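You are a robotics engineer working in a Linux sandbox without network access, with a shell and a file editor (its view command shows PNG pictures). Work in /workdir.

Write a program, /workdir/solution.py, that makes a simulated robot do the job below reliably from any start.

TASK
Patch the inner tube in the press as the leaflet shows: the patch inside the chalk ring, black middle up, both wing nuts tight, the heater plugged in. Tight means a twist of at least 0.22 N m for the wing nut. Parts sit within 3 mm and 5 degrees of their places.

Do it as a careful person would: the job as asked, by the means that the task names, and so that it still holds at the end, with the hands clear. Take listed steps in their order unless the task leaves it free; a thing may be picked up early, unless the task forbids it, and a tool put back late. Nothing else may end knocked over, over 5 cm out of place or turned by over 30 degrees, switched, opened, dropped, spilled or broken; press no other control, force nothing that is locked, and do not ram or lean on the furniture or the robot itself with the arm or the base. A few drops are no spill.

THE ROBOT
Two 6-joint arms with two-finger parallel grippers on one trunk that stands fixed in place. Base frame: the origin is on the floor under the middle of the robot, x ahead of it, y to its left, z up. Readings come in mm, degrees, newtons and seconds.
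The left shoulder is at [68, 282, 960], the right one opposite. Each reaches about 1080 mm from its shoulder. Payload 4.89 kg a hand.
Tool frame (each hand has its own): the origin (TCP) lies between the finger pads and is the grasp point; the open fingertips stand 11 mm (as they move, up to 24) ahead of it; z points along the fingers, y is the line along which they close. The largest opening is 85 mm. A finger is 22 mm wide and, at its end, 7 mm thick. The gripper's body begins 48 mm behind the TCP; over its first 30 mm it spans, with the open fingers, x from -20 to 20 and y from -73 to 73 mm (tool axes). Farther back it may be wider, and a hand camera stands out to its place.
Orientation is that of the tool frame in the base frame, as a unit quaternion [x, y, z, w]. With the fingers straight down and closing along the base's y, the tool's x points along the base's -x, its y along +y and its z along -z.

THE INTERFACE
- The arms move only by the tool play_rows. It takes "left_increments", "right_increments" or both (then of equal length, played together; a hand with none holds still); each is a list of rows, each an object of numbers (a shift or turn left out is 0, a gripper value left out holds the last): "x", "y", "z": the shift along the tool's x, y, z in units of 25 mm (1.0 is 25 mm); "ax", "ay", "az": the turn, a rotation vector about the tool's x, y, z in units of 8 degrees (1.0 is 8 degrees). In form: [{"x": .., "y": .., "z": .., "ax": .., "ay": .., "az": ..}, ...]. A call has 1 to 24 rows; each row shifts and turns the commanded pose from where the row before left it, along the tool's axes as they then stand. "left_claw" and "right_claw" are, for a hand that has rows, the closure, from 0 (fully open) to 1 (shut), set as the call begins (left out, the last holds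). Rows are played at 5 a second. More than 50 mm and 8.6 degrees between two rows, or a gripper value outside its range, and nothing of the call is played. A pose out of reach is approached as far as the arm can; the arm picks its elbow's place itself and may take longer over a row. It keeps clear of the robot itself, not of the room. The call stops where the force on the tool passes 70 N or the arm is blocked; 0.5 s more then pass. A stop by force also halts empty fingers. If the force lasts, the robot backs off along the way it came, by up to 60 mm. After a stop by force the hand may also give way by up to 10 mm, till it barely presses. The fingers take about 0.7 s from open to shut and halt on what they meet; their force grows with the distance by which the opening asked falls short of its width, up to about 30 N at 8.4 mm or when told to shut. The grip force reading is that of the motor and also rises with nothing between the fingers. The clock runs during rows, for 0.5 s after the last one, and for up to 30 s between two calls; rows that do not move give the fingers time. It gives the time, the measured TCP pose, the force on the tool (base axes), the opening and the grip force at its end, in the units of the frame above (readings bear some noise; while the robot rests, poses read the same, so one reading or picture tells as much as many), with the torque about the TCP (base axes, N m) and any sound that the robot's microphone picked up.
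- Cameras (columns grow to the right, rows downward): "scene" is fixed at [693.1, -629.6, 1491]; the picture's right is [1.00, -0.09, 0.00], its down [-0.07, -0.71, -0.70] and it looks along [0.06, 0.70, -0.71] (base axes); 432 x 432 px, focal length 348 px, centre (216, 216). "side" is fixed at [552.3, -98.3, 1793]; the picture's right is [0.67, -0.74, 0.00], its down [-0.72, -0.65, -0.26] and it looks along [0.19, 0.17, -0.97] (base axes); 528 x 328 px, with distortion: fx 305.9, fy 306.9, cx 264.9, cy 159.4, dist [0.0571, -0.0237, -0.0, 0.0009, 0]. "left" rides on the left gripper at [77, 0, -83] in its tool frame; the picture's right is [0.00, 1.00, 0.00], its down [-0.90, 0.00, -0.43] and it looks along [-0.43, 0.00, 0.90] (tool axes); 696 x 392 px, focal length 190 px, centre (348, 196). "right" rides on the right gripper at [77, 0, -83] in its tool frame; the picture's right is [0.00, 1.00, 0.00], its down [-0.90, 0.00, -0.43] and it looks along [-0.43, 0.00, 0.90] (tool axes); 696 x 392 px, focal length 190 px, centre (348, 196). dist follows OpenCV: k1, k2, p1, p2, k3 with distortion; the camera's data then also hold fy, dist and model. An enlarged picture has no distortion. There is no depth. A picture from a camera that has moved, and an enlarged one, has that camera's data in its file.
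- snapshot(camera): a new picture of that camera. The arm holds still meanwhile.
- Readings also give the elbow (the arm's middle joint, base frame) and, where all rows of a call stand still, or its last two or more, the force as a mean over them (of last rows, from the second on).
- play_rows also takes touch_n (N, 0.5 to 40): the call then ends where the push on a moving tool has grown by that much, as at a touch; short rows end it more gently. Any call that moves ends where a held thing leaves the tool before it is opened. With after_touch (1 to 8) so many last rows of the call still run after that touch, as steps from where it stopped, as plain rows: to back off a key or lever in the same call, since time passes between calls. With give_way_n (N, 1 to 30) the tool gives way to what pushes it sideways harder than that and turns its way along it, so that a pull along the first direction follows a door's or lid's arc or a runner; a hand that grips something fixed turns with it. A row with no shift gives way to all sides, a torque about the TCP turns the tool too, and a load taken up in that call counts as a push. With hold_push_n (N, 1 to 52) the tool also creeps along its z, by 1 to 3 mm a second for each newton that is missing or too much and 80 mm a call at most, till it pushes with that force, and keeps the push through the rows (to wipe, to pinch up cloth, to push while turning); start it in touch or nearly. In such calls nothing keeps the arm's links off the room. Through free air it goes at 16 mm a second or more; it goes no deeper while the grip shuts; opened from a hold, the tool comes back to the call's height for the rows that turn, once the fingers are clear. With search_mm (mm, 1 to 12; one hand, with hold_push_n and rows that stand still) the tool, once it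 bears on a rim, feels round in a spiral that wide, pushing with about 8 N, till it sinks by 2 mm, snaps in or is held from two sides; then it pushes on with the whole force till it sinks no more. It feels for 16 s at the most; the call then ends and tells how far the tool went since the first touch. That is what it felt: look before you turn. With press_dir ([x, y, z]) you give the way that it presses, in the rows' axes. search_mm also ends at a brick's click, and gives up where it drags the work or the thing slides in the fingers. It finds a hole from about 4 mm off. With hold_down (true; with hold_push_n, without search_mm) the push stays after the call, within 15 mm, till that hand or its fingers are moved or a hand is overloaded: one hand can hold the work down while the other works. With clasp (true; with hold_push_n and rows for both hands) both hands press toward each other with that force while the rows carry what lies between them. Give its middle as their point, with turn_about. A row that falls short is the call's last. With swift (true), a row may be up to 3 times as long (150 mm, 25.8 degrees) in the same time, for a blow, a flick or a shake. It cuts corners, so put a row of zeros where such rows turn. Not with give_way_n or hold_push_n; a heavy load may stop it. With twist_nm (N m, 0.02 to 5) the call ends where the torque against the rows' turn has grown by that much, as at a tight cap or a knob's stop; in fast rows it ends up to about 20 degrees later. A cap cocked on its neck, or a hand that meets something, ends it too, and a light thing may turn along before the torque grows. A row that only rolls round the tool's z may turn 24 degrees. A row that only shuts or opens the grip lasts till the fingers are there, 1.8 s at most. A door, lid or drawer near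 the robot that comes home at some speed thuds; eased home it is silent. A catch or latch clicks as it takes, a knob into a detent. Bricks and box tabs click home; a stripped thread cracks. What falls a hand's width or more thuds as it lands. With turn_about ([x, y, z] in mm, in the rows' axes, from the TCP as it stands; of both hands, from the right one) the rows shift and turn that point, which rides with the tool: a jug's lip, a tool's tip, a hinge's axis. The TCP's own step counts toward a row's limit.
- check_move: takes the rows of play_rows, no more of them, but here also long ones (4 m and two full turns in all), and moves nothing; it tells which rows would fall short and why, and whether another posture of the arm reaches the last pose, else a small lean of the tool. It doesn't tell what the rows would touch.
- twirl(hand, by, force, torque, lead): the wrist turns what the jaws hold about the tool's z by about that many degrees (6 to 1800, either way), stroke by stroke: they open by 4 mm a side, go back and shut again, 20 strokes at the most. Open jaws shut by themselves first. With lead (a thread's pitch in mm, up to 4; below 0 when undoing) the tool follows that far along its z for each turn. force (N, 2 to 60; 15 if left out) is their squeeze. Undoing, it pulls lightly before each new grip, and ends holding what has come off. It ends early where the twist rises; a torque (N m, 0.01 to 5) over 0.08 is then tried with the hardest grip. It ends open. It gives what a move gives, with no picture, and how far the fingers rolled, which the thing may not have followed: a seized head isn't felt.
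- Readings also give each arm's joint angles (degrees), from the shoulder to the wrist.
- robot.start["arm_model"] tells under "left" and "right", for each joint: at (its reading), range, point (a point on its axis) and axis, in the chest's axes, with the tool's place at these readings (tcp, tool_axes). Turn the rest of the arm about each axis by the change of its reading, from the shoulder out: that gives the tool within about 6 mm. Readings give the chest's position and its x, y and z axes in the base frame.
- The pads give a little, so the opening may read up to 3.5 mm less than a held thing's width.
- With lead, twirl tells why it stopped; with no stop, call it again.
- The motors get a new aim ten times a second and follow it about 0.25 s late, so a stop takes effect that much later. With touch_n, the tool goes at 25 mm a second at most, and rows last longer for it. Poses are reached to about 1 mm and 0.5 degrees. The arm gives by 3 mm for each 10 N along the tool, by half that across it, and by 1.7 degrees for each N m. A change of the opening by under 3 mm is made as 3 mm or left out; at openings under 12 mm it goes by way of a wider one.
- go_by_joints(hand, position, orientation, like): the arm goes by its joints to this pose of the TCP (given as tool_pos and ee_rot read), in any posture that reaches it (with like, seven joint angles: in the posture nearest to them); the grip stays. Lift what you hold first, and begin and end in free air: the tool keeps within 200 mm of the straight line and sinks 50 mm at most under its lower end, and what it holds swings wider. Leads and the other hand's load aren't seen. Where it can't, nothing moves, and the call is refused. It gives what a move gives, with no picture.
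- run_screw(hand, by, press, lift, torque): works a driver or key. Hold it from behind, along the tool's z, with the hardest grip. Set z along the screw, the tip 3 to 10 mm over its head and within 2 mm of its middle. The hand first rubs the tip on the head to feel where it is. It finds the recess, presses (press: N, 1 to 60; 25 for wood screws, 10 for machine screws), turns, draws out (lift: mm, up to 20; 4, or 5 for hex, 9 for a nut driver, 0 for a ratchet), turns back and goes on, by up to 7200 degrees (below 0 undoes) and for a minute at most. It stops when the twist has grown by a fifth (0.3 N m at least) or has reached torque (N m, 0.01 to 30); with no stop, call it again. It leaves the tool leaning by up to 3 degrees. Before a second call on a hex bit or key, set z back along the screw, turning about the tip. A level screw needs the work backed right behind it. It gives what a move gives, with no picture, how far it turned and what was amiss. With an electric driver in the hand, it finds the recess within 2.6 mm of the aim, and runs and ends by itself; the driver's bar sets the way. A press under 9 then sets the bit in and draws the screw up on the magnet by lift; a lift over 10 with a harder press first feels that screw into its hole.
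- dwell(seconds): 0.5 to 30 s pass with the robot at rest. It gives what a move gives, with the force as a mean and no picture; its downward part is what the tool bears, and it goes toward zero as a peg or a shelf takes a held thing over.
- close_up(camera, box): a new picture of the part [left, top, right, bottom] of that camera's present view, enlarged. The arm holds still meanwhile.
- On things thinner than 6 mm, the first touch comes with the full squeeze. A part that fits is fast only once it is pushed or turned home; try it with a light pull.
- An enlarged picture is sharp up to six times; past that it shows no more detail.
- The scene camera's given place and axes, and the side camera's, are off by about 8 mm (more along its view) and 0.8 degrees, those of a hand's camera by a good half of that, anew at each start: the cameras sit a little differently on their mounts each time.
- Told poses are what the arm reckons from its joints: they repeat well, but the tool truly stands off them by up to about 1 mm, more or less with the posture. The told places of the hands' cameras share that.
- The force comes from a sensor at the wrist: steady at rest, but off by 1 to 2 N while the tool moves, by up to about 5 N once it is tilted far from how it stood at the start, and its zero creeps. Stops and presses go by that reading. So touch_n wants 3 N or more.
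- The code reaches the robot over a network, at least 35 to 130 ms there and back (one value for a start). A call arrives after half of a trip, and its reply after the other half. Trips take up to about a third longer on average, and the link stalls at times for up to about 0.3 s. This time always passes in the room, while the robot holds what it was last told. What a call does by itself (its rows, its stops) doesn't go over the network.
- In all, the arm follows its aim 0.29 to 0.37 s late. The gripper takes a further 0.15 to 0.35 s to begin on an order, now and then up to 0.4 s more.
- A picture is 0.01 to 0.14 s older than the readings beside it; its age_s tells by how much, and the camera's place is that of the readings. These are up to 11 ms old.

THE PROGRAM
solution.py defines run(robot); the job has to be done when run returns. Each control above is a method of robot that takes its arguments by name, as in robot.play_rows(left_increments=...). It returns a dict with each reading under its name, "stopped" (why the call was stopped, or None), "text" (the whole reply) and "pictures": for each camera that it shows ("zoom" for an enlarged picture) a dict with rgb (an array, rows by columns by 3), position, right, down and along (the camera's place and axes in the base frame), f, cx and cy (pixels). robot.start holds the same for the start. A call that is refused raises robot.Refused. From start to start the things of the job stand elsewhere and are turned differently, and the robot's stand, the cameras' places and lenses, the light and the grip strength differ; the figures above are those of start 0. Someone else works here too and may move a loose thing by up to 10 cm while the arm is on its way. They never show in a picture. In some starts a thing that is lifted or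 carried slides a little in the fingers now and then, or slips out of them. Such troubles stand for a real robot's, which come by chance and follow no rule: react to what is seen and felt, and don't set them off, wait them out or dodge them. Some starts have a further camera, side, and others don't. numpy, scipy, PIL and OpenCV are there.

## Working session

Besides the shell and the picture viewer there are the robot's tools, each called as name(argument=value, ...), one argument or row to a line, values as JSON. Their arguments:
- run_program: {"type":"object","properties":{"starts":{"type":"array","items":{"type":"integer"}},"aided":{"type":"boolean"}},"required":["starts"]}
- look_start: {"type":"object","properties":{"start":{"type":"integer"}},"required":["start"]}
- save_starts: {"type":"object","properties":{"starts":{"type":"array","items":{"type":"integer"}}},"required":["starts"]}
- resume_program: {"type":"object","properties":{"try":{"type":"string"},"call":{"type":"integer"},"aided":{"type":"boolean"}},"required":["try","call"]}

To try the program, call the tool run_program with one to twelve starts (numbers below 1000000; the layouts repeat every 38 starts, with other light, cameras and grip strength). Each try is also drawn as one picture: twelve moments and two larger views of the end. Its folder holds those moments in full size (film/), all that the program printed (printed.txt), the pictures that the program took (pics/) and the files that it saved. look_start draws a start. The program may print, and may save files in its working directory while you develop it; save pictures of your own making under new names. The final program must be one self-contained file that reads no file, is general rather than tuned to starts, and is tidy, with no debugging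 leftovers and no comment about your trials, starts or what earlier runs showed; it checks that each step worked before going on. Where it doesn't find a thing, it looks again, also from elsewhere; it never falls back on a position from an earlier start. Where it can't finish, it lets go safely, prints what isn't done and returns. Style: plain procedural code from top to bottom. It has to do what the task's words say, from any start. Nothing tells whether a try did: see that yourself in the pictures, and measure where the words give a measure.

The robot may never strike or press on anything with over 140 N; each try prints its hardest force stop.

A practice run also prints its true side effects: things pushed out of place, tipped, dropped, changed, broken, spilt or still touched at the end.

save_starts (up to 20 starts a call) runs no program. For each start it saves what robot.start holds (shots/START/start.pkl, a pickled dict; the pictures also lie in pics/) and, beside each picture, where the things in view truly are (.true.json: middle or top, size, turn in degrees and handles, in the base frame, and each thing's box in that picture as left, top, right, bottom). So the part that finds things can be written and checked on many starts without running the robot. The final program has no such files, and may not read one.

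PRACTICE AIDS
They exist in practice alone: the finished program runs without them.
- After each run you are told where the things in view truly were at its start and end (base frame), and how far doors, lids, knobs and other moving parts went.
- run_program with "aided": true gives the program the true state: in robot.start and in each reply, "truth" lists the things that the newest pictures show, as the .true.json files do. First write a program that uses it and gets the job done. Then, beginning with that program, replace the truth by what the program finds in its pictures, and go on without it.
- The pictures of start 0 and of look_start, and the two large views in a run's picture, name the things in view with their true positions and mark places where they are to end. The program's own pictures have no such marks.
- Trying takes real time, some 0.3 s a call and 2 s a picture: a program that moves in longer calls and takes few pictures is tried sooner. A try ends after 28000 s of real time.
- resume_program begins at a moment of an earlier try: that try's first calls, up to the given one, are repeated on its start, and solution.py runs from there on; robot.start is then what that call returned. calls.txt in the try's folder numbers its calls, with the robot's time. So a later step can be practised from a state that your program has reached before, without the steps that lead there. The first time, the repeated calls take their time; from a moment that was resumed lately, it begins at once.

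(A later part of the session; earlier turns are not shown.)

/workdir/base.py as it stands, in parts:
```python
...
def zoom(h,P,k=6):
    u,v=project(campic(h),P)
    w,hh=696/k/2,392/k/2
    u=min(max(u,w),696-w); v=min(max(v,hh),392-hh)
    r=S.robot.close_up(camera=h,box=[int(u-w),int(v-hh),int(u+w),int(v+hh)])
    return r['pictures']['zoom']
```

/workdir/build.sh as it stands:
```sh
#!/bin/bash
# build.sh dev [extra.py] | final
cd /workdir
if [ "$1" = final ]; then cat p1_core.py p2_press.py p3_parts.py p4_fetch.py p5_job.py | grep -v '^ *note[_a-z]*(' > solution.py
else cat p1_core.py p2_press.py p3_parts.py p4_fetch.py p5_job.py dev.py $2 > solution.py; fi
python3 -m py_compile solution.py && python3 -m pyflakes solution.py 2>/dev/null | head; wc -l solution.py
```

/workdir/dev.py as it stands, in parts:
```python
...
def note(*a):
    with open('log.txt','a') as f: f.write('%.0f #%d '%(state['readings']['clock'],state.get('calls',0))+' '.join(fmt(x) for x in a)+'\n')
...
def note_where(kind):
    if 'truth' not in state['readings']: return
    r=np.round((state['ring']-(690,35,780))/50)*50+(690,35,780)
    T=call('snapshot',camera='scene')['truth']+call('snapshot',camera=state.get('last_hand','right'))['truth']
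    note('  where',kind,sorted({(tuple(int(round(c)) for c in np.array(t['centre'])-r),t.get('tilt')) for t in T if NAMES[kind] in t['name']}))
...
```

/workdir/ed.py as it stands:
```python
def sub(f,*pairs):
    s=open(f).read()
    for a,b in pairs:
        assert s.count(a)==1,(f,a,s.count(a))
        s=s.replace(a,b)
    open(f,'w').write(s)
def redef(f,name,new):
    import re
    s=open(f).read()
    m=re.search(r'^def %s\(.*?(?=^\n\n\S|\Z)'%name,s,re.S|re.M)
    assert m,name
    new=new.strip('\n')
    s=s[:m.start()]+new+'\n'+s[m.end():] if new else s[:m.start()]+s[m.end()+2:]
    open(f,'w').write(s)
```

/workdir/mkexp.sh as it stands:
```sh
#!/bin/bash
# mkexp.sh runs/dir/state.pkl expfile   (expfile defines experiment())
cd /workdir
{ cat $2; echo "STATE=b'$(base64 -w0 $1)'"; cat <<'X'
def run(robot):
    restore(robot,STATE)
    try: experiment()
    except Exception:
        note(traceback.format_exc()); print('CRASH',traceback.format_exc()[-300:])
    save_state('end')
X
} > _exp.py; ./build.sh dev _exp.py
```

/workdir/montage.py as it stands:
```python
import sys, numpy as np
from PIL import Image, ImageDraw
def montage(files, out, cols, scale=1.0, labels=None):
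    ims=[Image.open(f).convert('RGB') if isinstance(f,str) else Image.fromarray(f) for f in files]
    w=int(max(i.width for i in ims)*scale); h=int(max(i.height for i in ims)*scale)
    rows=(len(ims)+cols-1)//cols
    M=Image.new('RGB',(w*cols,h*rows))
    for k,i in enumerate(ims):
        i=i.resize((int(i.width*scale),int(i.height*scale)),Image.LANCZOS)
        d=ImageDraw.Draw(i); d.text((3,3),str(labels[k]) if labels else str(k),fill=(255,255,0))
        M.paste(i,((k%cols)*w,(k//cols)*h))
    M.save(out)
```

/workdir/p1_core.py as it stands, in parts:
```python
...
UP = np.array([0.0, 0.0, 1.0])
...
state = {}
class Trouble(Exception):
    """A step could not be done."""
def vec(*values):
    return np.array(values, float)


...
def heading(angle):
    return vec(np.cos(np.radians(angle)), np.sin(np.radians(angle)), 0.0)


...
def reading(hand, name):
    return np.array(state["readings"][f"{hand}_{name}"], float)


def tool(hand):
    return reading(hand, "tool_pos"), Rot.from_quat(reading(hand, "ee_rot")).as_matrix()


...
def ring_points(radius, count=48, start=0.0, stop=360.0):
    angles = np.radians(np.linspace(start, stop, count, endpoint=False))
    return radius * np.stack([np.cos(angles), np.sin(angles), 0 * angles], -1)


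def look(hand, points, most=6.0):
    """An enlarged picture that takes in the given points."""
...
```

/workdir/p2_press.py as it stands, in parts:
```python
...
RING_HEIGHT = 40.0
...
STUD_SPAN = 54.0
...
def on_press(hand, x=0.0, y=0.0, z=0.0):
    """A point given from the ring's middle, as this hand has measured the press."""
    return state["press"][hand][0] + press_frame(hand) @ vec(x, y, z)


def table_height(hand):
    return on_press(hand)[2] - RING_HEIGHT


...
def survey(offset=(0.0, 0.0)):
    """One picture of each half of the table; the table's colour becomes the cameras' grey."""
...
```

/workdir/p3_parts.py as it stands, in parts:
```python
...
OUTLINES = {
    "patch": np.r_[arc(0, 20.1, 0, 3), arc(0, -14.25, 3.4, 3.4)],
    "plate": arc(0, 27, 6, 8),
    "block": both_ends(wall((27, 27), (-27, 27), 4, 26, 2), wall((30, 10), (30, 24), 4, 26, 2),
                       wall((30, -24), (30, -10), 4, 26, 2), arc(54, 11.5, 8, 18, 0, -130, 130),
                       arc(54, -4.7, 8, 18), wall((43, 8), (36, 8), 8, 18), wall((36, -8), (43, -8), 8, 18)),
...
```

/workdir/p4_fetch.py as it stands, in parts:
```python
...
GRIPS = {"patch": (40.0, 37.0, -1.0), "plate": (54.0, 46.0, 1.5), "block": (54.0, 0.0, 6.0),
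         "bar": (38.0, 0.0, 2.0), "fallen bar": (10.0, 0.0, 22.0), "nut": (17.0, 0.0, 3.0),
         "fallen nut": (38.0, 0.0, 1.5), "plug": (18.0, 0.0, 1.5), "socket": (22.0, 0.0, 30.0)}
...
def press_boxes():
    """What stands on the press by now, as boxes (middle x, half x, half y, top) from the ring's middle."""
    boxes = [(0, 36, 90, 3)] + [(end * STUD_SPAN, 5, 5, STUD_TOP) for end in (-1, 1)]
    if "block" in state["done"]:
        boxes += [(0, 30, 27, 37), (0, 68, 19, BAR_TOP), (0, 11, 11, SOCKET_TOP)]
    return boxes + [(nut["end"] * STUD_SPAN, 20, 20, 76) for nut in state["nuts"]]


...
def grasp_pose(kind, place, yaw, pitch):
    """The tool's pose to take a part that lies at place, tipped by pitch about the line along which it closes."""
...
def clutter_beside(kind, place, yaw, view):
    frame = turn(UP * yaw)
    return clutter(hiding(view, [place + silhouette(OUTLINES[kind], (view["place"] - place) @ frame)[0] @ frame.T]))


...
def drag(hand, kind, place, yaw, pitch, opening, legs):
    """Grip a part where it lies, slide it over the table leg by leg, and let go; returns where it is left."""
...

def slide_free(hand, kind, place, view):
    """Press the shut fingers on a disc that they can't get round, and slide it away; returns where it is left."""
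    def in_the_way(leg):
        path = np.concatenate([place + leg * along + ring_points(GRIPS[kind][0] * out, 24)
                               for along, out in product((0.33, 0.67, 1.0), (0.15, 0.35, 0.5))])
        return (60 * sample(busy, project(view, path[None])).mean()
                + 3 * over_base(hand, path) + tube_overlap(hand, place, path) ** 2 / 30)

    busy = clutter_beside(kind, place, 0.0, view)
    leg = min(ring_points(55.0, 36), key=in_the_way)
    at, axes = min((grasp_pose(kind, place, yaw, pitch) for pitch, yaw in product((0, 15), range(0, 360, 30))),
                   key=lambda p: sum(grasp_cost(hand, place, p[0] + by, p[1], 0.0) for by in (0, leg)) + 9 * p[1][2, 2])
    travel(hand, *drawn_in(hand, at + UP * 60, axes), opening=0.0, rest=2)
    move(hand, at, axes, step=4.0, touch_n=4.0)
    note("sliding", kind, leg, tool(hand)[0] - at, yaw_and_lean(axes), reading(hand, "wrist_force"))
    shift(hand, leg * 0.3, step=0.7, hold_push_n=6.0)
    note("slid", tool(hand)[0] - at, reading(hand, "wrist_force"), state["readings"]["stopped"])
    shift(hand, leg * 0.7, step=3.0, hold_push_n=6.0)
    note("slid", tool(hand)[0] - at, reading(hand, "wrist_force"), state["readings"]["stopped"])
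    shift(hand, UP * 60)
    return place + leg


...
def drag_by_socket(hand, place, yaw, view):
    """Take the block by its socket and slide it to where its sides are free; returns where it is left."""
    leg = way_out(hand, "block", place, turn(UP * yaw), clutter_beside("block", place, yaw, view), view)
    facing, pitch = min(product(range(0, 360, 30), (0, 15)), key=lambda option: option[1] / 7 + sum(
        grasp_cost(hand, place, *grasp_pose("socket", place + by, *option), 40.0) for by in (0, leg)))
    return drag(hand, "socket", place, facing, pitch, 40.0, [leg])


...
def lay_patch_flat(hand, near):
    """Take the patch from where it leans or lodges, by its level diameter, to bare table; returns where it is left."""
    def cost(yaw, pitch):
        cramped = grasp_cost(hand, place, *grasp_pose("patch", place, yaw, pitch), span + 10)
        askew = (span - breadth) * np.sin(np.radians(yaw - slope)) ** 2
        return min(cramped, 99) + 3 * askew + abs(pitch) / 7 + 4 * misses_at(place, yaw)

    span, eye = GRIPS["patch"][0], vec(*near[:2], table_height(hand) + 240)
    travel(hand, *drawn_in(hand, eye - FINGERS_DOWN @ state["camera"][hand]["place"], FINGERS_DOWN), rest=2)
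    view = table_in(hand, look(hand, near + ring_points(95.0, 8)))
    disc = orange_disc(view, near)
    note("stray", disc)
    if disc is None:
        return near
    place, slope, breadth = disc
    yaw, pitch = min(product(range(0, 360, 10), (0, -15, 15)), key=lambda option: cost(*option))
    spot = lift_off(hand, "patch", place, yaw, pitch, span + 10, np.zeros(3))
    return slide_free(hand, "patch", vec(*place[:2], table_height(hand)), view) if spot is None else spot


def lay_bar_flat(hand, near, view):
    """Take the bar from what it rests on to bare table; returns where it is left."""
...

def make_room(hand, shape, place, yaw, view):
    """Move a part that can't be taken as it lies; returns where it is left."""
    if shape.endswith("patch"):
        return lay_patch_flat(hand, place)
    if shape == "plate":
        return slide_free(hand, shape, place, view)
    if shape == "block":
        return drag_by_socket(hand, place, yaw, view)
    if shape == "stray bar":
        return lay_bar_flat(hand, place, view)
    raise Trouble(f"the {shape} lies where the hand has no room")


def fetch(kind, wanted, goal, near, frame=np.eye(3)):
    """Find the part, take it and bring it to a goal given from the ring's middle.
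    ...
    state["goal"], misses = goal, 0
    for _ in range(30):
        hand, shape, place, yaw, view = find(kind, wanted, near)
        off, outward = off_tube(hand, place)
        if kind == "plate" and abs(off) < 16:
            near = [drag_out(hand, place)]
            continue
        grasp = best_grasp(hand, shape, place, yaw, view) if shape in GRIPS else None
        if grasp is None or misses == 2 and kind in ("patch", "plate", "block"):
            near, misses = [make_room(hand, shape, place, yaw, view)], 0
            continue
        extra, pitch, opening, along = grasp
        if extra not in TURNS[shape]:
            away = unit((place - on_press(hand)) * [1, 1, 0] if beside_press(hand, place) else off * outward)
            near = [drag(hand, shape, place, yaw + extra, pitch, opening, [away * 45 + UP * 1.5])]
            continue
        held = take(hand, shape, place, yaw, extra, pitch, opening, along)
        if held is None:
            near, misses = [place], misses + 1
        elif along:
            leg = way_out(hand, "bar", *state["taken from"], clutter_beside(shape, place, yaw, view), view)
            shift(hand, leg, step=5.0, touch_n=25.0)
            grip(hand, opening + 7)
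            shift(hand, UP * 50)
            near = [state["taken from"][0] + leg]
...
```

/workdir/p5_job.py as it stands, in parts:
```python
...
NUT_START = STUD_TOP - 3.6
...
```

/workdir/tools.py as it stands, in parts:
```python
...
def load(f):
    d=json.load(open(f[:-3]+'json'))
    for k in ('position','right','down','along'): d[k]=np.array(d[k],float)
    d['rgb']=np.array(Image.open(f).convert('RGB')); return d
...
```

View /workdir/runs/108_start224/film.png

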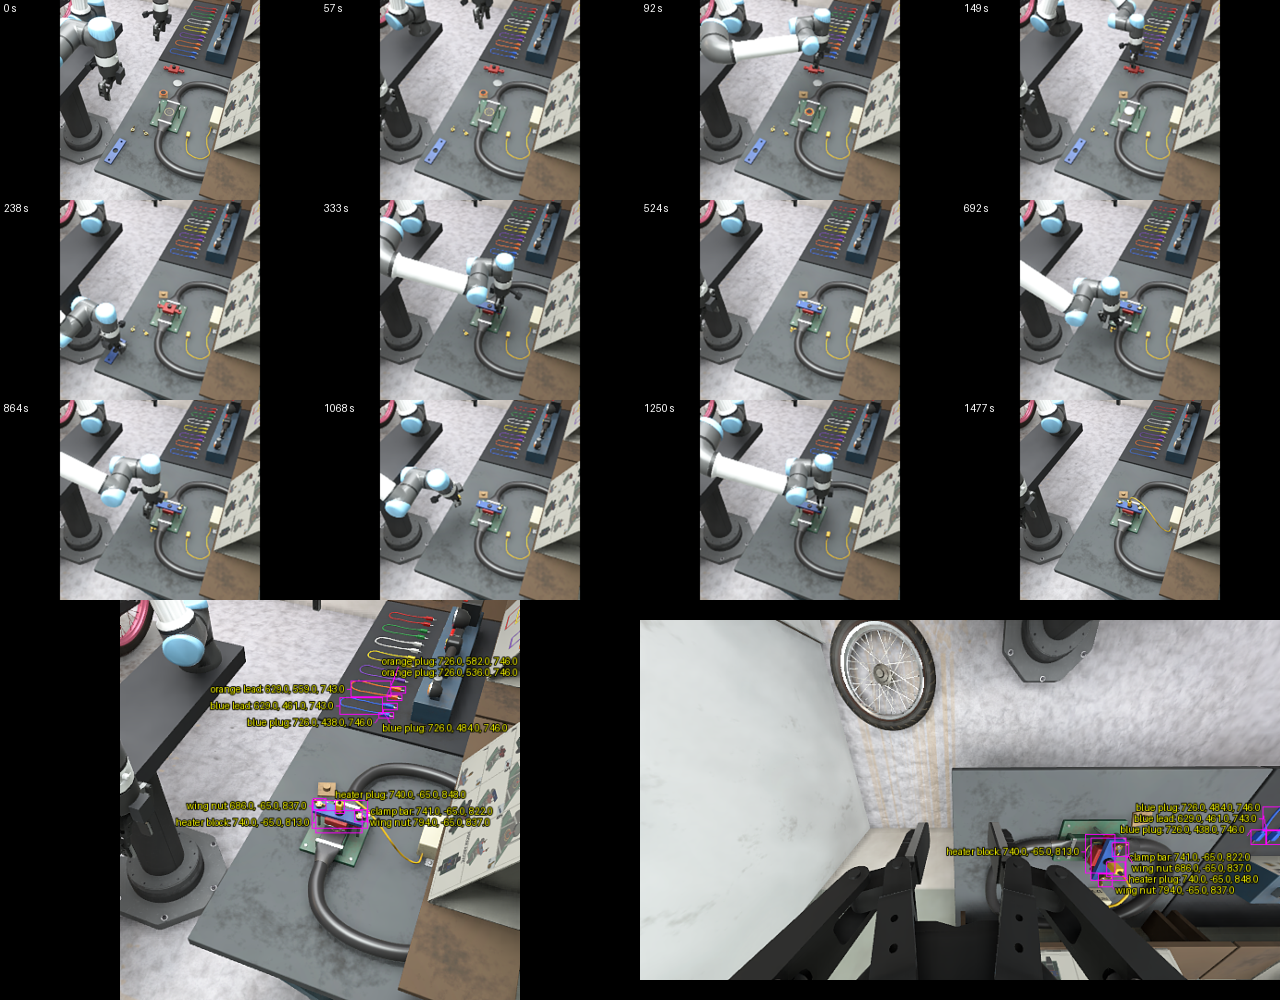

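View /workdir/runs/108_start229/film.png

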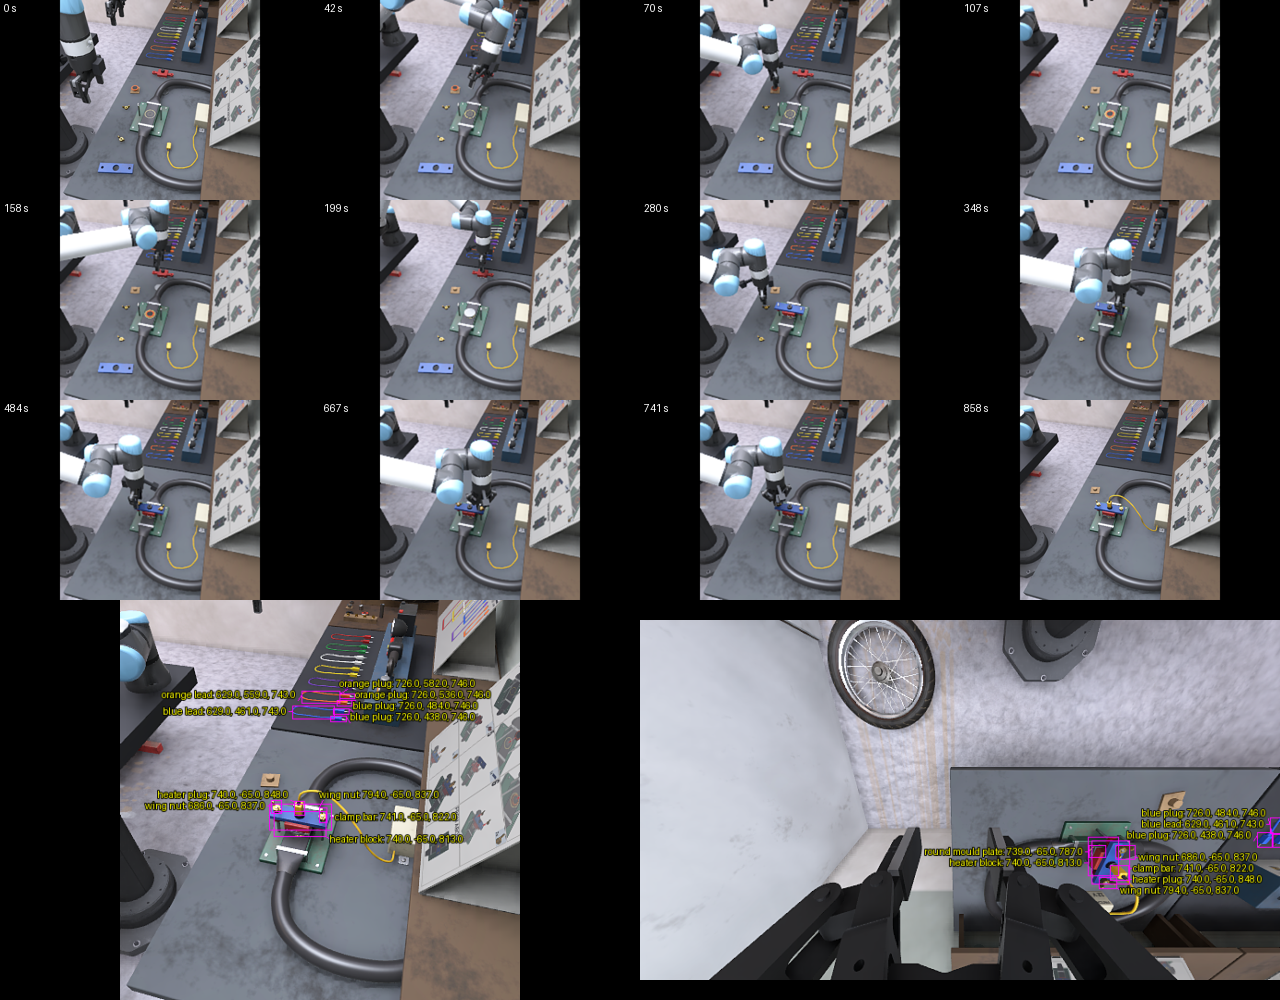

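```bash
cd /workdir && python3 - <<'E'
import glob,os
from montage import montage
F=sorted(glob.glob('runs/108_start229/pics/*zoom.png'),key=lambda f:int(os.path.basename(f).split('_')[0]))
print(len(F))
G=F[12:42]
montage(G,'m1.png',5,0.42,[os.path.basename(f)[:3] for f in G])
F=sorted(glob.glob('runs/108_start224/pics/*zoom.png'),key=lambda f:int(os.path.basename(f).split('_')[0]))
print(len(F))
G=F[38::2][:40]
montage(G,'m2.png',5,0.42,[os.path.basename(f)[:3] for f in G])
E
```

```text
50
92
```

View /workdir/m1.png

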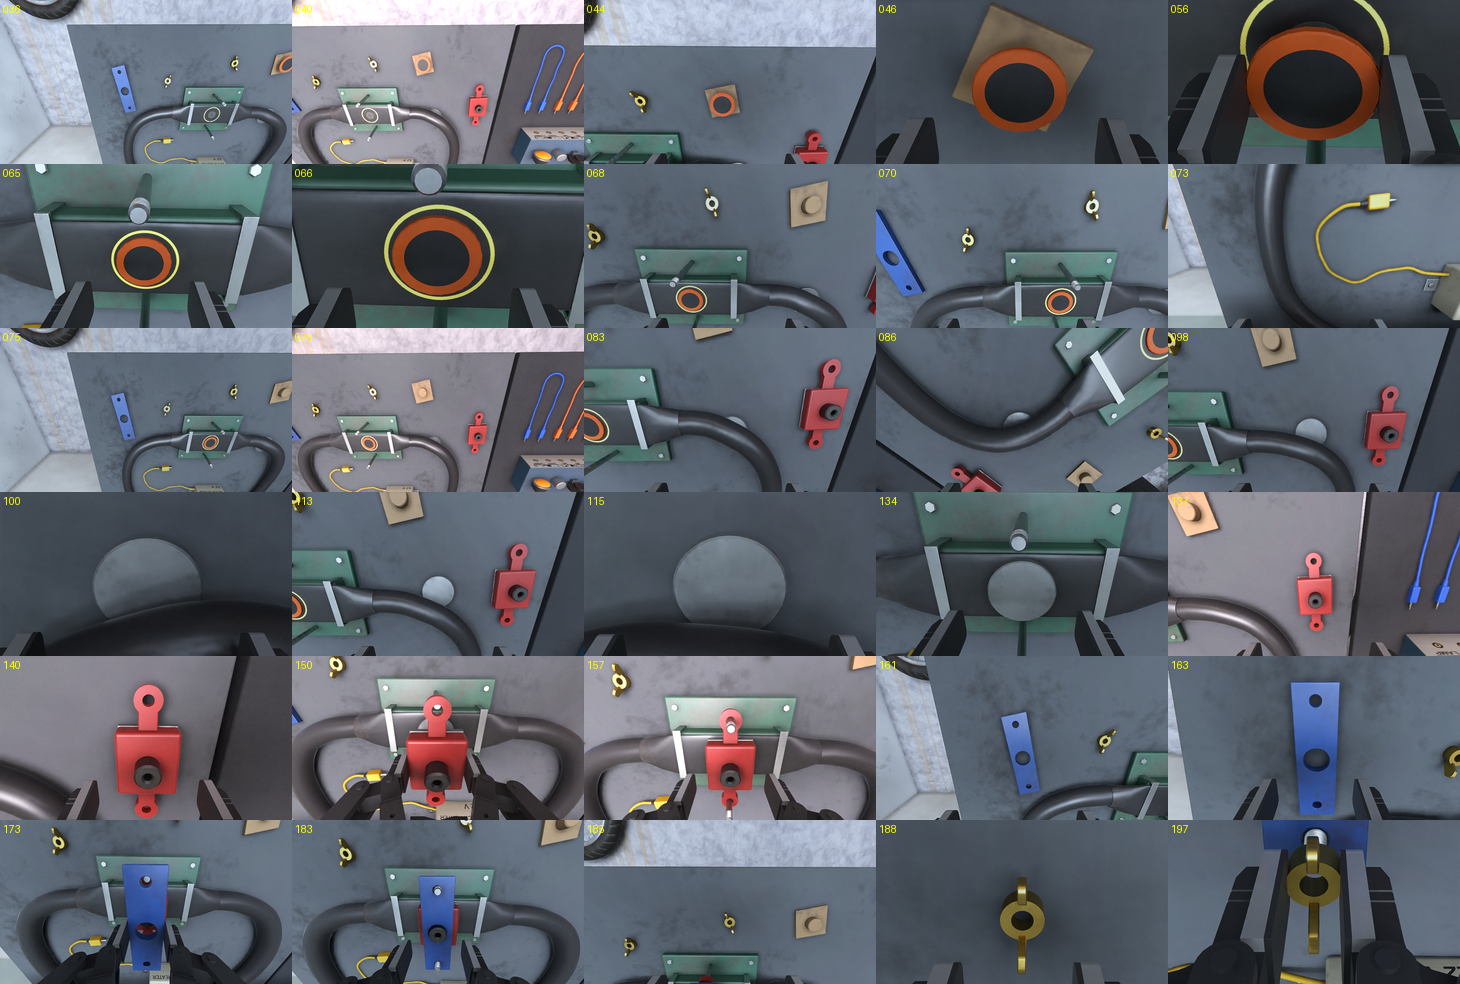

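View /workdir/m2.png

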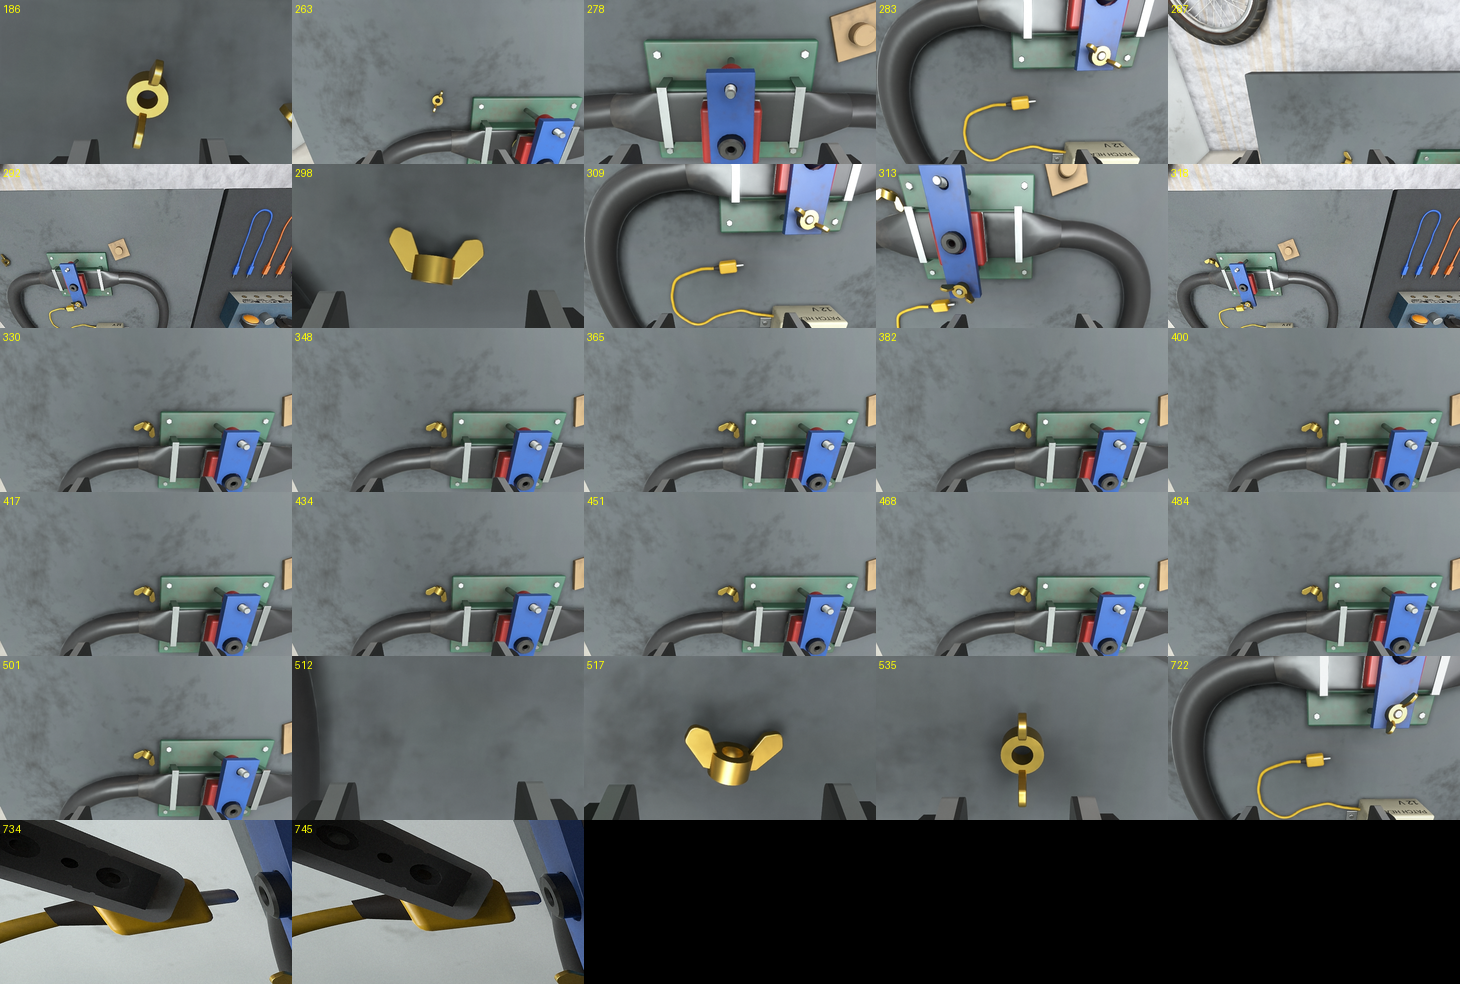

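```bash
cd /workdir && cat t_state.py; ls shots | tr '\n' ' '; grep -n close_up runs/108_start224/calls.txt | sed -n 52,66p; ls runs/108_start224/pics | grep png | sed -n 52,68p | tr '\n' ' '
```

```text
# rebuild the program's state after find_press from a run's saved pictures
from rv import *
import rv
d,start=sys.argv[1],sys.argv[2]
files=sorted(glob.glob(d+'/pics/*zoom.png'),key=lambda f:int(os.path.basename(f).split('_')[0]))
def pic(f):
    p=json.load(open(f[:-3]+'json')); p['rgb']=np.array(Image.open(f).convert('RGB')); return p
class Fake:
    start=pickle.load(open(f'shots/{start}/start.pkl','rb')); k=0
    def play_rows(s,**a):
        out={'stopped':None,'text':''}
        for h in HANDS:
            if h+'_increments' in a:
                p,A=tool(h)
                for r in a[h+'_increments']:
                    p=p+A@vec(r['x'],r['y'],r['z'])*25; A=A@turn(vec(r['ax'],r['ay'],r['az'])*8)
                out[h+'_tool_pos']=p; out[h+'_ee_rot']=Rot.from_matrix(A).as_quat()
        return out
    def close_up(s,**a):
        s.k+=1; return {'pictures':{'zoom':pic(files[s.k-1])}}
R=Fake(); begin(R); find_press(); print(state['press'],R.k)
state['done']=sys.argv[3].split(',')
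pickle.dump({k:v for k,v in state.items() if k not in('robot','readings','survey')},open(f'state_{start}.pkl','wb'))
0 1 10 11 12 13 14 15 155 16 17 18 19 2 20 21 214 22 23 24 25 26 27 28 29 3 30 31 32 33 34 35 36 37 4 5 6 7 8 9 264:264 496.1 s close_up
266:266 500.4 s close_up
268:268 503.7 s close_up
270:270 507.2 s close_up
272:272 512.4 s close_up
275:275 517.1 s close_up
278:278 527.0 s close_up
286:286 548.4 s close_up
294:294 570.5 s close_up
302:302 592.8 s close_up
310:310 615.6 s close_up
318:318 640.2 s close_up
326:326 662.4 s close_up
334:334 683.7 s close_up
342:342 706.2 s close_up
289_zoom.png 292_zoom.png 296_zoom.png 298_zoom.png 307_zoom.png 309_zoom.png 311_zoom.png 313_zoom.png 315_zoom.png 318_zoom.png 322_zoom.png 330_zoom.png 339_zoom.png 348_zoom.png 356_zoom.png 365_zoom.png 374_zoom.png 
```

save_starts(
  starts=[224,229],
)

```text
shots/224: start.pkl, pics/000_scene.true.json, pics/000_right.true.json, pics/000_left.true.json, pics/000_side.true.json
shots/229: start.pkl, pics/000_scene.true.json, pics/000_right.true.json, pics/000_left.true.json, pics/000_side.true.json
```

```bash
cd /workdir && python3 t_state.py runs/108_start224 224 patch,plate,block,bar && python3 - <<'E'
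import pickle
s=pickle.load(open('state_224.pkl','rb')); s['nuts']=[dict(hand='right',end=1,wings=0.,turned=2100.,height=47.5)]
pickle.dump(s,open('state_224.pkl','wb'))
E
cat > x_n.py <<'E'
_find=find
COUNT=[0]
def find(kind,*a):
    COUNT[0]+=1
    if COUNT[0]>6: raise Trouble('enough')
    r=_find(kind,*a)
    note('FOUND',r[1],r[2]-state['ring'],r[3]); note_where(kind)
    return r
_grip=grip
def grip(hand,w):
    r=_grip(hand,w); note('   grip',w,r,reading(hand,'wrist_force')); look(hand,tool(hand)[0]+ring_points(60.,8)-UP*20); return r
def experiment():
    survey()
    hand,held=fetch("nut","right",vec(-STUD_SPAN,0,NUT_START+8),[on_press("right",-55,-135,-RING_HEIGHT)])
    note('ALLDONE',held)
E
bash mkexp.sh state_224.pkl x_n.py
```

```text
{'right': (array([739.62, -65.1 , 780.16]), np.float64(-0.009273179654298266)), 'left': (array([740.05, -64.58, 780.81]), np.float64(0.299842191070831))} 14
1735 solution.py
```

resume_program(
  try="108_start224",
  call=278,
  aided=true,
)

```text
start 224: the program ran to its end; ended at 678 s after 72 calls; force stops 0; side effects: none; picture: runs/110_start224/film.png
truly, at the start (base frame, mm): rubber patch middle [659.0, 66.0, 761.0], turned -71.0 degrees; round mould plate middle [706.0, 180.0, 744.0], turned 145.0 degrees; heater block middle [650.0, 275.0, 762.0], turned -86.0 degrees; clamp bar middle [573.0, -353.0, 745.0], turned -5.0 degrees; wing nut middle [599.0, -215.0, 750.0], turned -92.0 degrees; wing nut middle [670.0, -213.0, 750.0], turned 157.0 degrees; heater plug middle [869.0, -143.0, 749.0], turned 95.0 degrees; patch rest middle [659.0, 66.0, 750.0], turned -71.0 degrees; blue lead middle [629.0, 461.0, 743.0]; blue plug middle [726.0, 438.0, 746.0], turned -90.0 degrees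; blue plug middle [726.0, 484.0, 746.0], turned -90.0 degrees; orange lead middle [629.0, 559.0, 743.0]; orange plug middle [726.0, 536.0, 746.0], turned -90.0 degrees
truly, at the end (base frame, mm): rubber patch middle [740.0, -65.0, 781.0], turned -93.0 degrees; round mould plate middle [740.0, -65.0, 787.0], turned 150.0 degrees; heater block middle [740.0, -65.0, 813.0], turned -91.0 degrees; clamp bar middle [741.0, -65.0, 822.0], turned 90.0 degrees; wing nut middle [794.0, -65.0, 837.0], turned 59.0 degrees; wing nut middle [693.0, -178.0, 748.0], turned -120.0 degrees; heater plug middle [869.0, -143.0, 749.0], turned 95.0 degrees; patch rest middle [659.0, 66.0, 750.0], turned -71.0 degrees; heater lead middle [944.0, -184.0, 744.0]; punctured inner tube middle [953.0, -65.0, 760.0]; blue lead middle [629.0, 461.0, 743.0]; orange lead middle [629.0, 559.0, 743.0]; blue plug middle [726.0, 438.0, 746.0], turned -90.0 degrees; blue plug middle [726.0, 484.0, 746.0], turned -90.0 degrees; orange plug middle [726.0, 536.0, 746.0], turned -90.0 degrees; orange plug middle [726.0, 582.0, 746.0], turned -90.0 degrees
CRASH y", line 1181, in fetch
    hand, shape, place, yaw, view = find(kind, wanted, near)
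                                    ~~~~^^^^^^^^^^^^^^^^^^^^
  File "solution.py", line 1718, in find
    if COUNT[0]>6: raise Trouble('enough')
                   ^^^^^^^^^^^^^^^^^^^^^^^
<run_path>.Trouble: enough
```

```bash
cd /workdir && grep -v likely runs/110_start224/log.txt | cut -c1-190 | head -64
```

```text
545 #8 inspect right ((0.58 fallen nut [692.3 -177.6 740.2] -26.54) (0.29 fallen nut [790.2 -131.7 740.2] 36.87))
545 #8 FOUND fallen nut [-47.8 -113.0 -40.6] -26.54
545 #10   where nut (((-47 -113 -32) 90) ((54 0 57) 0))
545 #10 grasp fallen nut ((10.76 105 0 45.00 0) (11.04 120 0 45.00 0) (11.26 105 0 52.00 0))
553 #12 stopped touch [691.2 -185.0 795.9] [-1.30 -0.70 0.40]
556 #14 stopped touch [690.9 -185.2 795.7] [-1.30 -0.90 1.00]
556 #14 reached [0.02 -0.78 31.6] [0.00 0.00 0.00] [-1.30 -0.90 1.00]
557 #15    grip 50.00 49.90 [-0.90 -0.90 1.30]
567 #19 inspect right ((0.60 fallen nut [691.7 -178.1 740.2] -25.68) (0.30 fallen nut [791.5 -130.6 740.2] 28.22))
567 #19 FOUND fallen nut [-48.4 -113.6 -40.6] -25.68
567 #21   where nut (((-47 -113 -32) 90) ((54 0 57) 0))
567 #21 grasp fallen nut ((10.96 120 0 45.00 0) (11.47 120 0 52.00 0) (13.17 120 15 45.00 0))
576 #23 stopped touch [692.6 -185.7 798.9] [-1.30 -0.40 0.70]
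579 #25 stopped touch [692.1 -184.9 798.4] [-1.00 -0.50 0.90]
579 #25 reached [-0.13 0.21 34.3] [0.00 0.00 0.00] [-1.00 -0.50 0.90]
580 #26    grip 50.00 49.90 [-1.40 -0.20 1.10]
591 #30 inspect right ((0.60 fallen nut [691.9 -178.3 740.2] -25.70) (0.24 fallen nut [712.2 -158.4 740.2] 148.66))
591 #30 FOUND fallen nut [-48.1 -113.7 -40.6] -25.70
591 #32   where nut (((-47 -113 -32) 90) ((54 0 57) 0))
591 #32 grasp fallen nut ((14.69 105 0 45.00 0) (15.01 120 0 45.00 0) (15.19 105 0 52.00 0))
600 #34 stopped touch [690.9 -185.6 795.4] [-2.10 -0.20 1.00]
602 #36 stopped touch [690.8 -185.7 795.7] [-1.70 -1.00 0.90]
602 #36 reached [0.17 -0.57 31.6] [0.00 0.00 0.00] [-1.70 -1.00 0.90]
603 #37    grip 50.00 49.60 [-1.70 -0.70 0.60]
614 #41 inspect right ((0.60 fallen nut [691.7 -178.3 740.2] -25.67) (0.28 fallen nut [788.1 -136.4 740.2] 52.78))
614 #41 FOUND fallen nut [-48.3 -113.7 -40.6] -25.67
614 #43   where nut (((-47 -113 -32) 90) ((54 0 57) 0))
614 #43 grasp fallen nut ((14.96 120 0 45.00 0) (15.28 135 15 45.00 0) (15.48 120 0 52.00 0))
623 #45 stopped touch [692.7 -185.0 799.0] [-1.90 -0.50 0.90]
626 #47 stopped touch [692.8 -185.2 799.2] [-1.70 -0.50 0.70]
626 #47 reached [0.55 0.09 35.1] [0.00 0.00 0.00] [-1.70 -0.50 0.70]
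627 #48    grip 50.00 49.60 [-0.50 0.30 1.00]
638 #52 inspect right ((0.60 fallen nut [691.9 -178.3 740.2] -25.56) (0.27 fallen nut [789.7 -132.5 740.2] 37.85))
638 #52 FOUND fallen nut [-48.2 -113.8 -40.6] -25.56
638 #54   where nut (((-47 -113 -32) 90) ((54 0 57) 0))
638 #54 grasp fallen nut ((15.21 135 15 45.00 0) (17.01 90 0 45.00 0) (17.68 90 0 52.00 0))
648 #56 stopped touch [695.7 -189.8 798.5] [-1.30 -0.20 0.40]
650 #58 stopped touch [695.6 -189.9 798.1] [-1.40 -0.40 0.50]
650 #58 reached [-0.55 0.53 31.9] [0.00 0.00 0.00] [-1.40 -0.40 0.50]
651 #59    grip 50.00 49.90 [-1.50 -0.50 0.50]
663 #63 inspect right ((0.58 fallen nut [691.9 -178.1 740.2] -25.65) (0.28 fallen nut [694.4 -188.4 740.2] 63.13))
663 #63 FOUND fallen nut [-48.2 -113.6 -40.6] -25.65
663 #65   where nut (((-47 -113 -32) 90) ((54 0 57) 0))
663 #65 grasp fallen nut ((17.85 90 0 45.00 0) (18.42 90 0 52.00 0) (18.68 105 0 45.00 0))
672 #67 stopped touch [688.2 -184.5 783.6] [-1.90 0.00 -0.40]
674 #69 stopped touch [688.5 -184.6 784.1] [-1.30 -0.50 0.30]
674 #69 reached [-0.35 -0.16 20.0] [0.00 0.00 0.00] [-1.30 -0.50 0.30]
675 #70    grip 50.00 49.90 [-2.90 -1.00 1.10]
678 #72 Traceback (most recent call last):
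  File "solution.py", line 1732, in run
    try: experiment()
         ~~~~~~~~~~^^
  File "solution.py", line 1727, in experiment
    hand,held=fetch("nut","right",vec(-STUD_SPAN,0,NUT_START+8),[on_press("right",-55,-135,-RING_HEIGHT)])
              ~~~~~^^^^^^^^^^^^^^^^^^^^^^^^^^^^^^^^^^^^^^^^^^^^^^^^^^^^^^^^^^^^^^^^^^^^^^^^^^^^^^^^^^^^^^^
  File "solution.py", line 1181, in fetch
    hand, shape, place, yaw, view = find(kind, wanted, near)
                                    ~~~~^^^^^^^^^^^^^^^^^^^^
  File "solution.py", line 1718, in find
    if COUNT[0]>6: raise Trouble('enough')
                   ^^^^^^^^^^^^^^^^^^^^^^^
<run_path>.Trouble: enough
```

```bash
cd /workdir && python3 - <<'E'
from ed import sub,redef
sub('p4_fetch.py',
("boxes = [(0, 36, 90, 3)] + [(end","boxes = [(0, 36, 90, 3), (0, 24, 125, 0)] + [(end"),
("on a disc that they can't get round","on a part that they can't get round"),
('''        if grasp is None or misses == 2 and kind in ("patch", "plate", "block"):''','''        if grasp is None or misses == 2 and kind != "bar":'''),
('''            near = [drag(hand, shape, place, yaw + extra, pitch, opening, [away * 45 + UP * 1.5])]
''','''            near = [drag(hand, shape, place, yaw + extra, pitch, opening, [away * 45 + UP * 1.5])]
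            misses += np.array_equal(near[0], place)
'''))
redef('p4_fetch.py','make_room','''
def make_room(hand, shape, place, yaw, view):
    """Move a part that can't be taken as it lies; returns where it is left."""
    if shape.endswith("patch"):
        return lay_patch_flat(hand, place)
    if shape == "block":
        return drag_by_socket(hand, place, yaw, view)
    if shape == "stray bar":
        return lay_bar_flat(hand, place, view)
    if shape.endswith("bar"):
        raise Trouble("the bar lies where the hand has no room")
    return slide_free(hand, shape, place, yaw, view)
''')
sub('p4_fetch.py',
("def slide_free(hand, kind, place, view):","def slide_free(hand, kind, place, yaw, view):"),
('''    busy = clutter_beside(kind, place, 0.0, view)
    leg = min(ring_points(55.0, 36), key=in_the_way)
    at, axes = min((grasp_pose(kind, place, yaw, pitch) for pitch, yaw in product((0, 15), range(0, 360, 30))),
''','''    busy, size = clutter_beside(kind, place, yaw, view), np.abs(OUTLINES[kind][:, :2]).max()
    leg, under = min(ring_points(55.0, 36), key=in_the_way), place - heading(yaw) * 4 * (kind == "fallen nut")
    at, axes = min((grasp_pose("plate", under, facing, pitch) for pitch, facing in product((0, 15), range(0, 360, 30))),
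'''),
('''ring_points(GRIPS[kind][0] * out, 24)
                               for along, out in product((0.33, 0.67, 1.0), (0.15, 0.35, 0.5))])''','''ring_points(size * out, 24)
                               for along, out in product((0.33, 0.67, 1.0), repeat=2)])'''),
('''vec(*place[:2], table_height(hand)), view) if spot''','''vec(*place[:2], table_height(hand)), 0.0, view) if spot'''))
E
bash mkexp.sh state_224.pkl x_n.py; cat x_corner.py
```

```text
1736 solution.py

import random
random.seed(os.urandom(8))
def run(robot):
    begin(robot)
    try:
        find_press()
        for step in ("patch","plate","block","bar"):
            stack(step); state["done"].append(step)
        note("STEP corner")
        hand,held=fetch('nut','right',vec(-54,0,NUT_START+8),[])
        for trial in range(4):
            if held is None: hand,held=fetch('nut','right',vec(-54,0,NUT_START+8),[below(hand)]); continue
            x,y,yaw=-random.uniform(86,100),random.choice([0,random.uniform(-85,60)]),90+random.uniform(-30,30)
            spot=on_press(hand,-150,y,-40)
            held=held_pose(hand,'nut',held)
            f=min((turn(UP*(yaw+k)) for k in (0,180)),key=lambda f:abs(wrist_roll(hand,*tool_for(held,spot,f))))
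            set_down(hand,*tool_for(held,spot,f))
            drag(hand,'nut',spot,0.0,15.0,53.0,[vec(150+x,0,1.5)])
            note('TRIAL',x,y,yaw)
            hand,held=fetch('nut','right',vec(-54,0,NUT_START+8),[on_press(hand,x,y,-40)])
        if held is not None: put_back(hand,held)
        park(hand)
    except Exception: note_crash()
    save_state('end')
```

resume_program(
  try="108_start224",
  call=278,
  aided=true,
)

```text
start 224: the program ran to its end; ended at 632 s after 51 calls; force stops 0; side effects: tp nut1 is still touched; picture: runs/111_start224/film.png
truly, at the start (base frame, mm): rubber patch middle [659.0, 66.0, 761.0], turned -71.0 degrees; round mould plate middle [706.0, 180.0, 744.0], turned 145.0 degrees; heater block middle [650.0, 275.0, 762.0], turned -86.0 degrees; clamp bar middle [573.0, -353.0, 745.0], turned -5.0 degrees; wing nut middle [599.0, -215.0, 750.0], turned -92.0 degrees; wing nut middle [670.0, -213.0, 750.0], turned 157.0 degrees; heater plug middle [869.0, -143.0, 749.0], turned 95.0 degrees; patch rest middle [659.0, 66.0, 750.0], turned -71.0 degrees; blue lead middle [629.0, 461.0, 743.0]; blue plug middle [726.0, 438.0, 746.0], turned -90.0 degrees; blue plug middle [726.0, 484.0, 746.0], turned -90.0 degrees; orange lead middle [629.0, 559.0, 743.0]; orange plug middle [726.0, 536.0, 746.0], turned -90.0 degrees
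truly, at the end (base frame, mm): round mould plate middle [740.0, -65.0, 787.0], turned 150.0 degrees; heater block middle [740.0, -65.0, 813.0], turned -91.0 degrees; clamp bar middle [741.0, -65.0, 822.0], turned 90.0 degrees; wing nut middle [794.0, -65.0, 837.0], turned 59.0 degrees; wing nut middle [685.0, -64.0, 853.0], turned 177.0 degrees; heater plug middle [869.0, -143.0, 749.0], turned 95.0 degrees; patch rest middle [659.0, 66.0, 750.0], turned -71.0 degrees; punctured inner tube middle [953.0, -65.0, 760.0]; heater lead middle [944.0, -184.0, 744.0]; blue lead middle [629.0, 461.0, 743.0]; orange lead middle [629.0, 559.0, 743.0]; blue plug middle [726.0, 438.0, 746.0], turned -90.0 degrees; blue plug middle [726.0, 484.0, 746.0], turned -90.0 degrees; leaflet middle [1096.0, -69.0, 1033.0], turned -89.0 degrees; orange plug middle [726.0, 536.0, 746.0], turned -90.0 degrees; orange plug middle [726.0, 582.0, 746.0], turned -90.0 degrees
```

```bash
cd /workdir && grep -v likely runs/111_start224/log.txt | cut -c1-190 | head -64; cat x_drop2.py | head -50
```

```text
544 #8 inspect right ((0.57 fallen nut [692.2 -178.0 740.2] -25.76) (0.26 fallen nut [712.0 -158.7 740.2] 148.21))
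544 #8 FOUND fallen nut [-47.9 -113.4 -40.6] -25.76
544 #10   where nut (((-47 -113 -32) 90) ((54 0 57) 0))
544 #10 grasp fallen nut ((43.51 60 0 45.00 0) (43.82 45 0 45.00 0) (44.32 60 15 45.00 0))
553 #12 stopped touch [687.0 -182.0 773.4] [0.10 0.10 1.10]
556 #14 stopped touch [686.4 -182.3 773.6] [0.00 -0.10 1.40]
556 #14 reached [0.01 -0.38 9.5] [0.00 0.00 0.00] [0.00 -0.10 1.40]
557 #15    grip 50.00 50.50 [-0.20 -0.20 0.50]
567 #19 inspect right ((0.58 fallen nut [691.9 -178.3 740.2] -25.53) (0.25 fallen nut [711.5 -158.1 740.2] 150.87))
567 #19 FOUND fallen nut [-48.1 -113.7 -40.6] -25.53
567 #21   where nut (((-47 -113 -32) 90) ((54 0 57) 0))
567 #21 grasp fallen nut ((42.15 45 0 45.00 0) (42.58 30 0 47.33 0) (44.28 30 15 47.33 0))
575 #23 stopped touch [685.1 -179.9 773.6] [0.00 -0.20 1.20]
578 #25 stopped touch [685.3 -179.8 773.6] [0.20 -0.10 1.30]
578 #25 reached [-0.04 0.79 9.5] [0.00 0.00 0.00] [0.20 -0.10 1.30]
579 #26    grip 50.00 50.50 [-0.10 -0.40 0.40]
588 #30 inspect right ((0.59 fallen nut [691.7 -178.2 740.2] -25.75) (0.28 fallen nut [694.1 -188.2 740.2] 61.44))
588 #30 FOUND fallen nut [-48.4 -113.6 -40.6] -25.75
588 #32   where nut (((-47 -113 -32) 90) ((54 0 57) 0))
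588 #32 grasp fallen nut ((43.32 30 0 47.33 0) (44.34 75 0 45.00 0) (44.96 75 15 45.00 0))
596 #34 stopped touch [684.4 -176.9 781.3] [-0.10 0.10 0.80]
596 #34 sliding fallen nut [-55.0 0.00 0.00] [-0.10 -0.47 17.3] (-0.00 [15.0 0.00]) [-0.10 0.10 0.80]
601 #35 slid [-15.7 -0.67 13.5] [-0.60 -0.20 6.8] None
605 #36 slid [-49.9 -0.47 1.62] [4.5 -0.50 7.8] None
612 #39 inspect right ((0.74 nut [674.1 -173.5 740.2] 93.91) (0.31 fallen nut [671.5 -173.5 740.2] 3.81))
612 #39 FOUND nut [-65.9 -108.9 -40.6] 93.91
612 #41   where nut (((-66 -109 -30) 0) ((54 0 57) 0))
612 #41 grasp nut ((4.19 -30 15 25.35 0) (4.40 150 -15 25.35 0) (5.37 -15 28 24.00 0))
618 #43 hover nut 0.74 [673.7 -173.6 740.2] [-0.46 -0.13 0.00] 0.66
624 #47 reached [-0.21 -0.07 -0.07] [-0.00 0.00 0.00] [-0.30 0.30 0.10]
626 #48    grip 0.00 16.80 [-0.10 0.30 0.60]
626 #49 gripped nut 16.80 [38.9] [-0.31 -0.07 0.03] [-0.10 0.30 0.60]
632 #51 ALLDONE ([2.86 -0.00 29.4] [-0.84 0.48 -0.26 0.50 0.87 -0.00 0.22 -0.13 -0.97])

import random
random.seed(os.urandom(8))
DROP=dict(block=1.0)
dropped=set()
_fetch=fetch
def fetch(kind,*a,**k):
    state['kind']=kind
    return _fetch(kind,*a,**k)
_carry=carry
def carry(hand,place,axes):
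    kind=state['kind']; key=(kind,len(state['nuts']))
    if key in dropped: return _carry(hand,place,axes)
    dropped.add(key)
    if random.random()>DROP[kind]: return _carry(hand,place,axes)
    global travel
    _travel=travel
    def fake(hand,place,axes,**o):
        here,now=tool(hand); height=state["ring"][2]+125.0
        stops=[drawn_in(hand,vec(p[0],p[1],height),a) for p,a in ((here,now),(place,axes)) if p[2]<height-1]
        rows=rows_through(hand,stops+[(place,axes)],25.0)
        k=random.randint(3,min(9,len(rows)))
        for f in range(0,k,24): play(hand,rows[f:min(f+24,k)])
        w=width(hand); play(hand,[row()]*5,w+14)
        note('DROP',kind,tool(hand)[0]-state['ring']); grip(hand,GRIPS[kind][1]); note_where(kind)
        return 'left the tool'
    travel=fake
    try: return _carry(hand,place,axes)
    finally: travel=_travel

_find=find
def find(kind,wanted,near):
    state['finds']=state.get('finds',0)
    r=_find(kind,wanted,near); note('FOUND',kind,r[1],r[2]-state['ring']); return r

def run(robot):
    begin(robot)
    try:
        find_press()
        hand,held=fetch('block','right',UP*55.5,[])
        travel(hand,*drawn_in(hand,on_press(hand,-90,80,150),attitude(0)),opening=85.0,rest=2); look(hand,on_press(hand,-60,60,-40)+ring_points(200.0,8)); note_where('block')
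    except Exception: note_crash()
    save_state('end')
```

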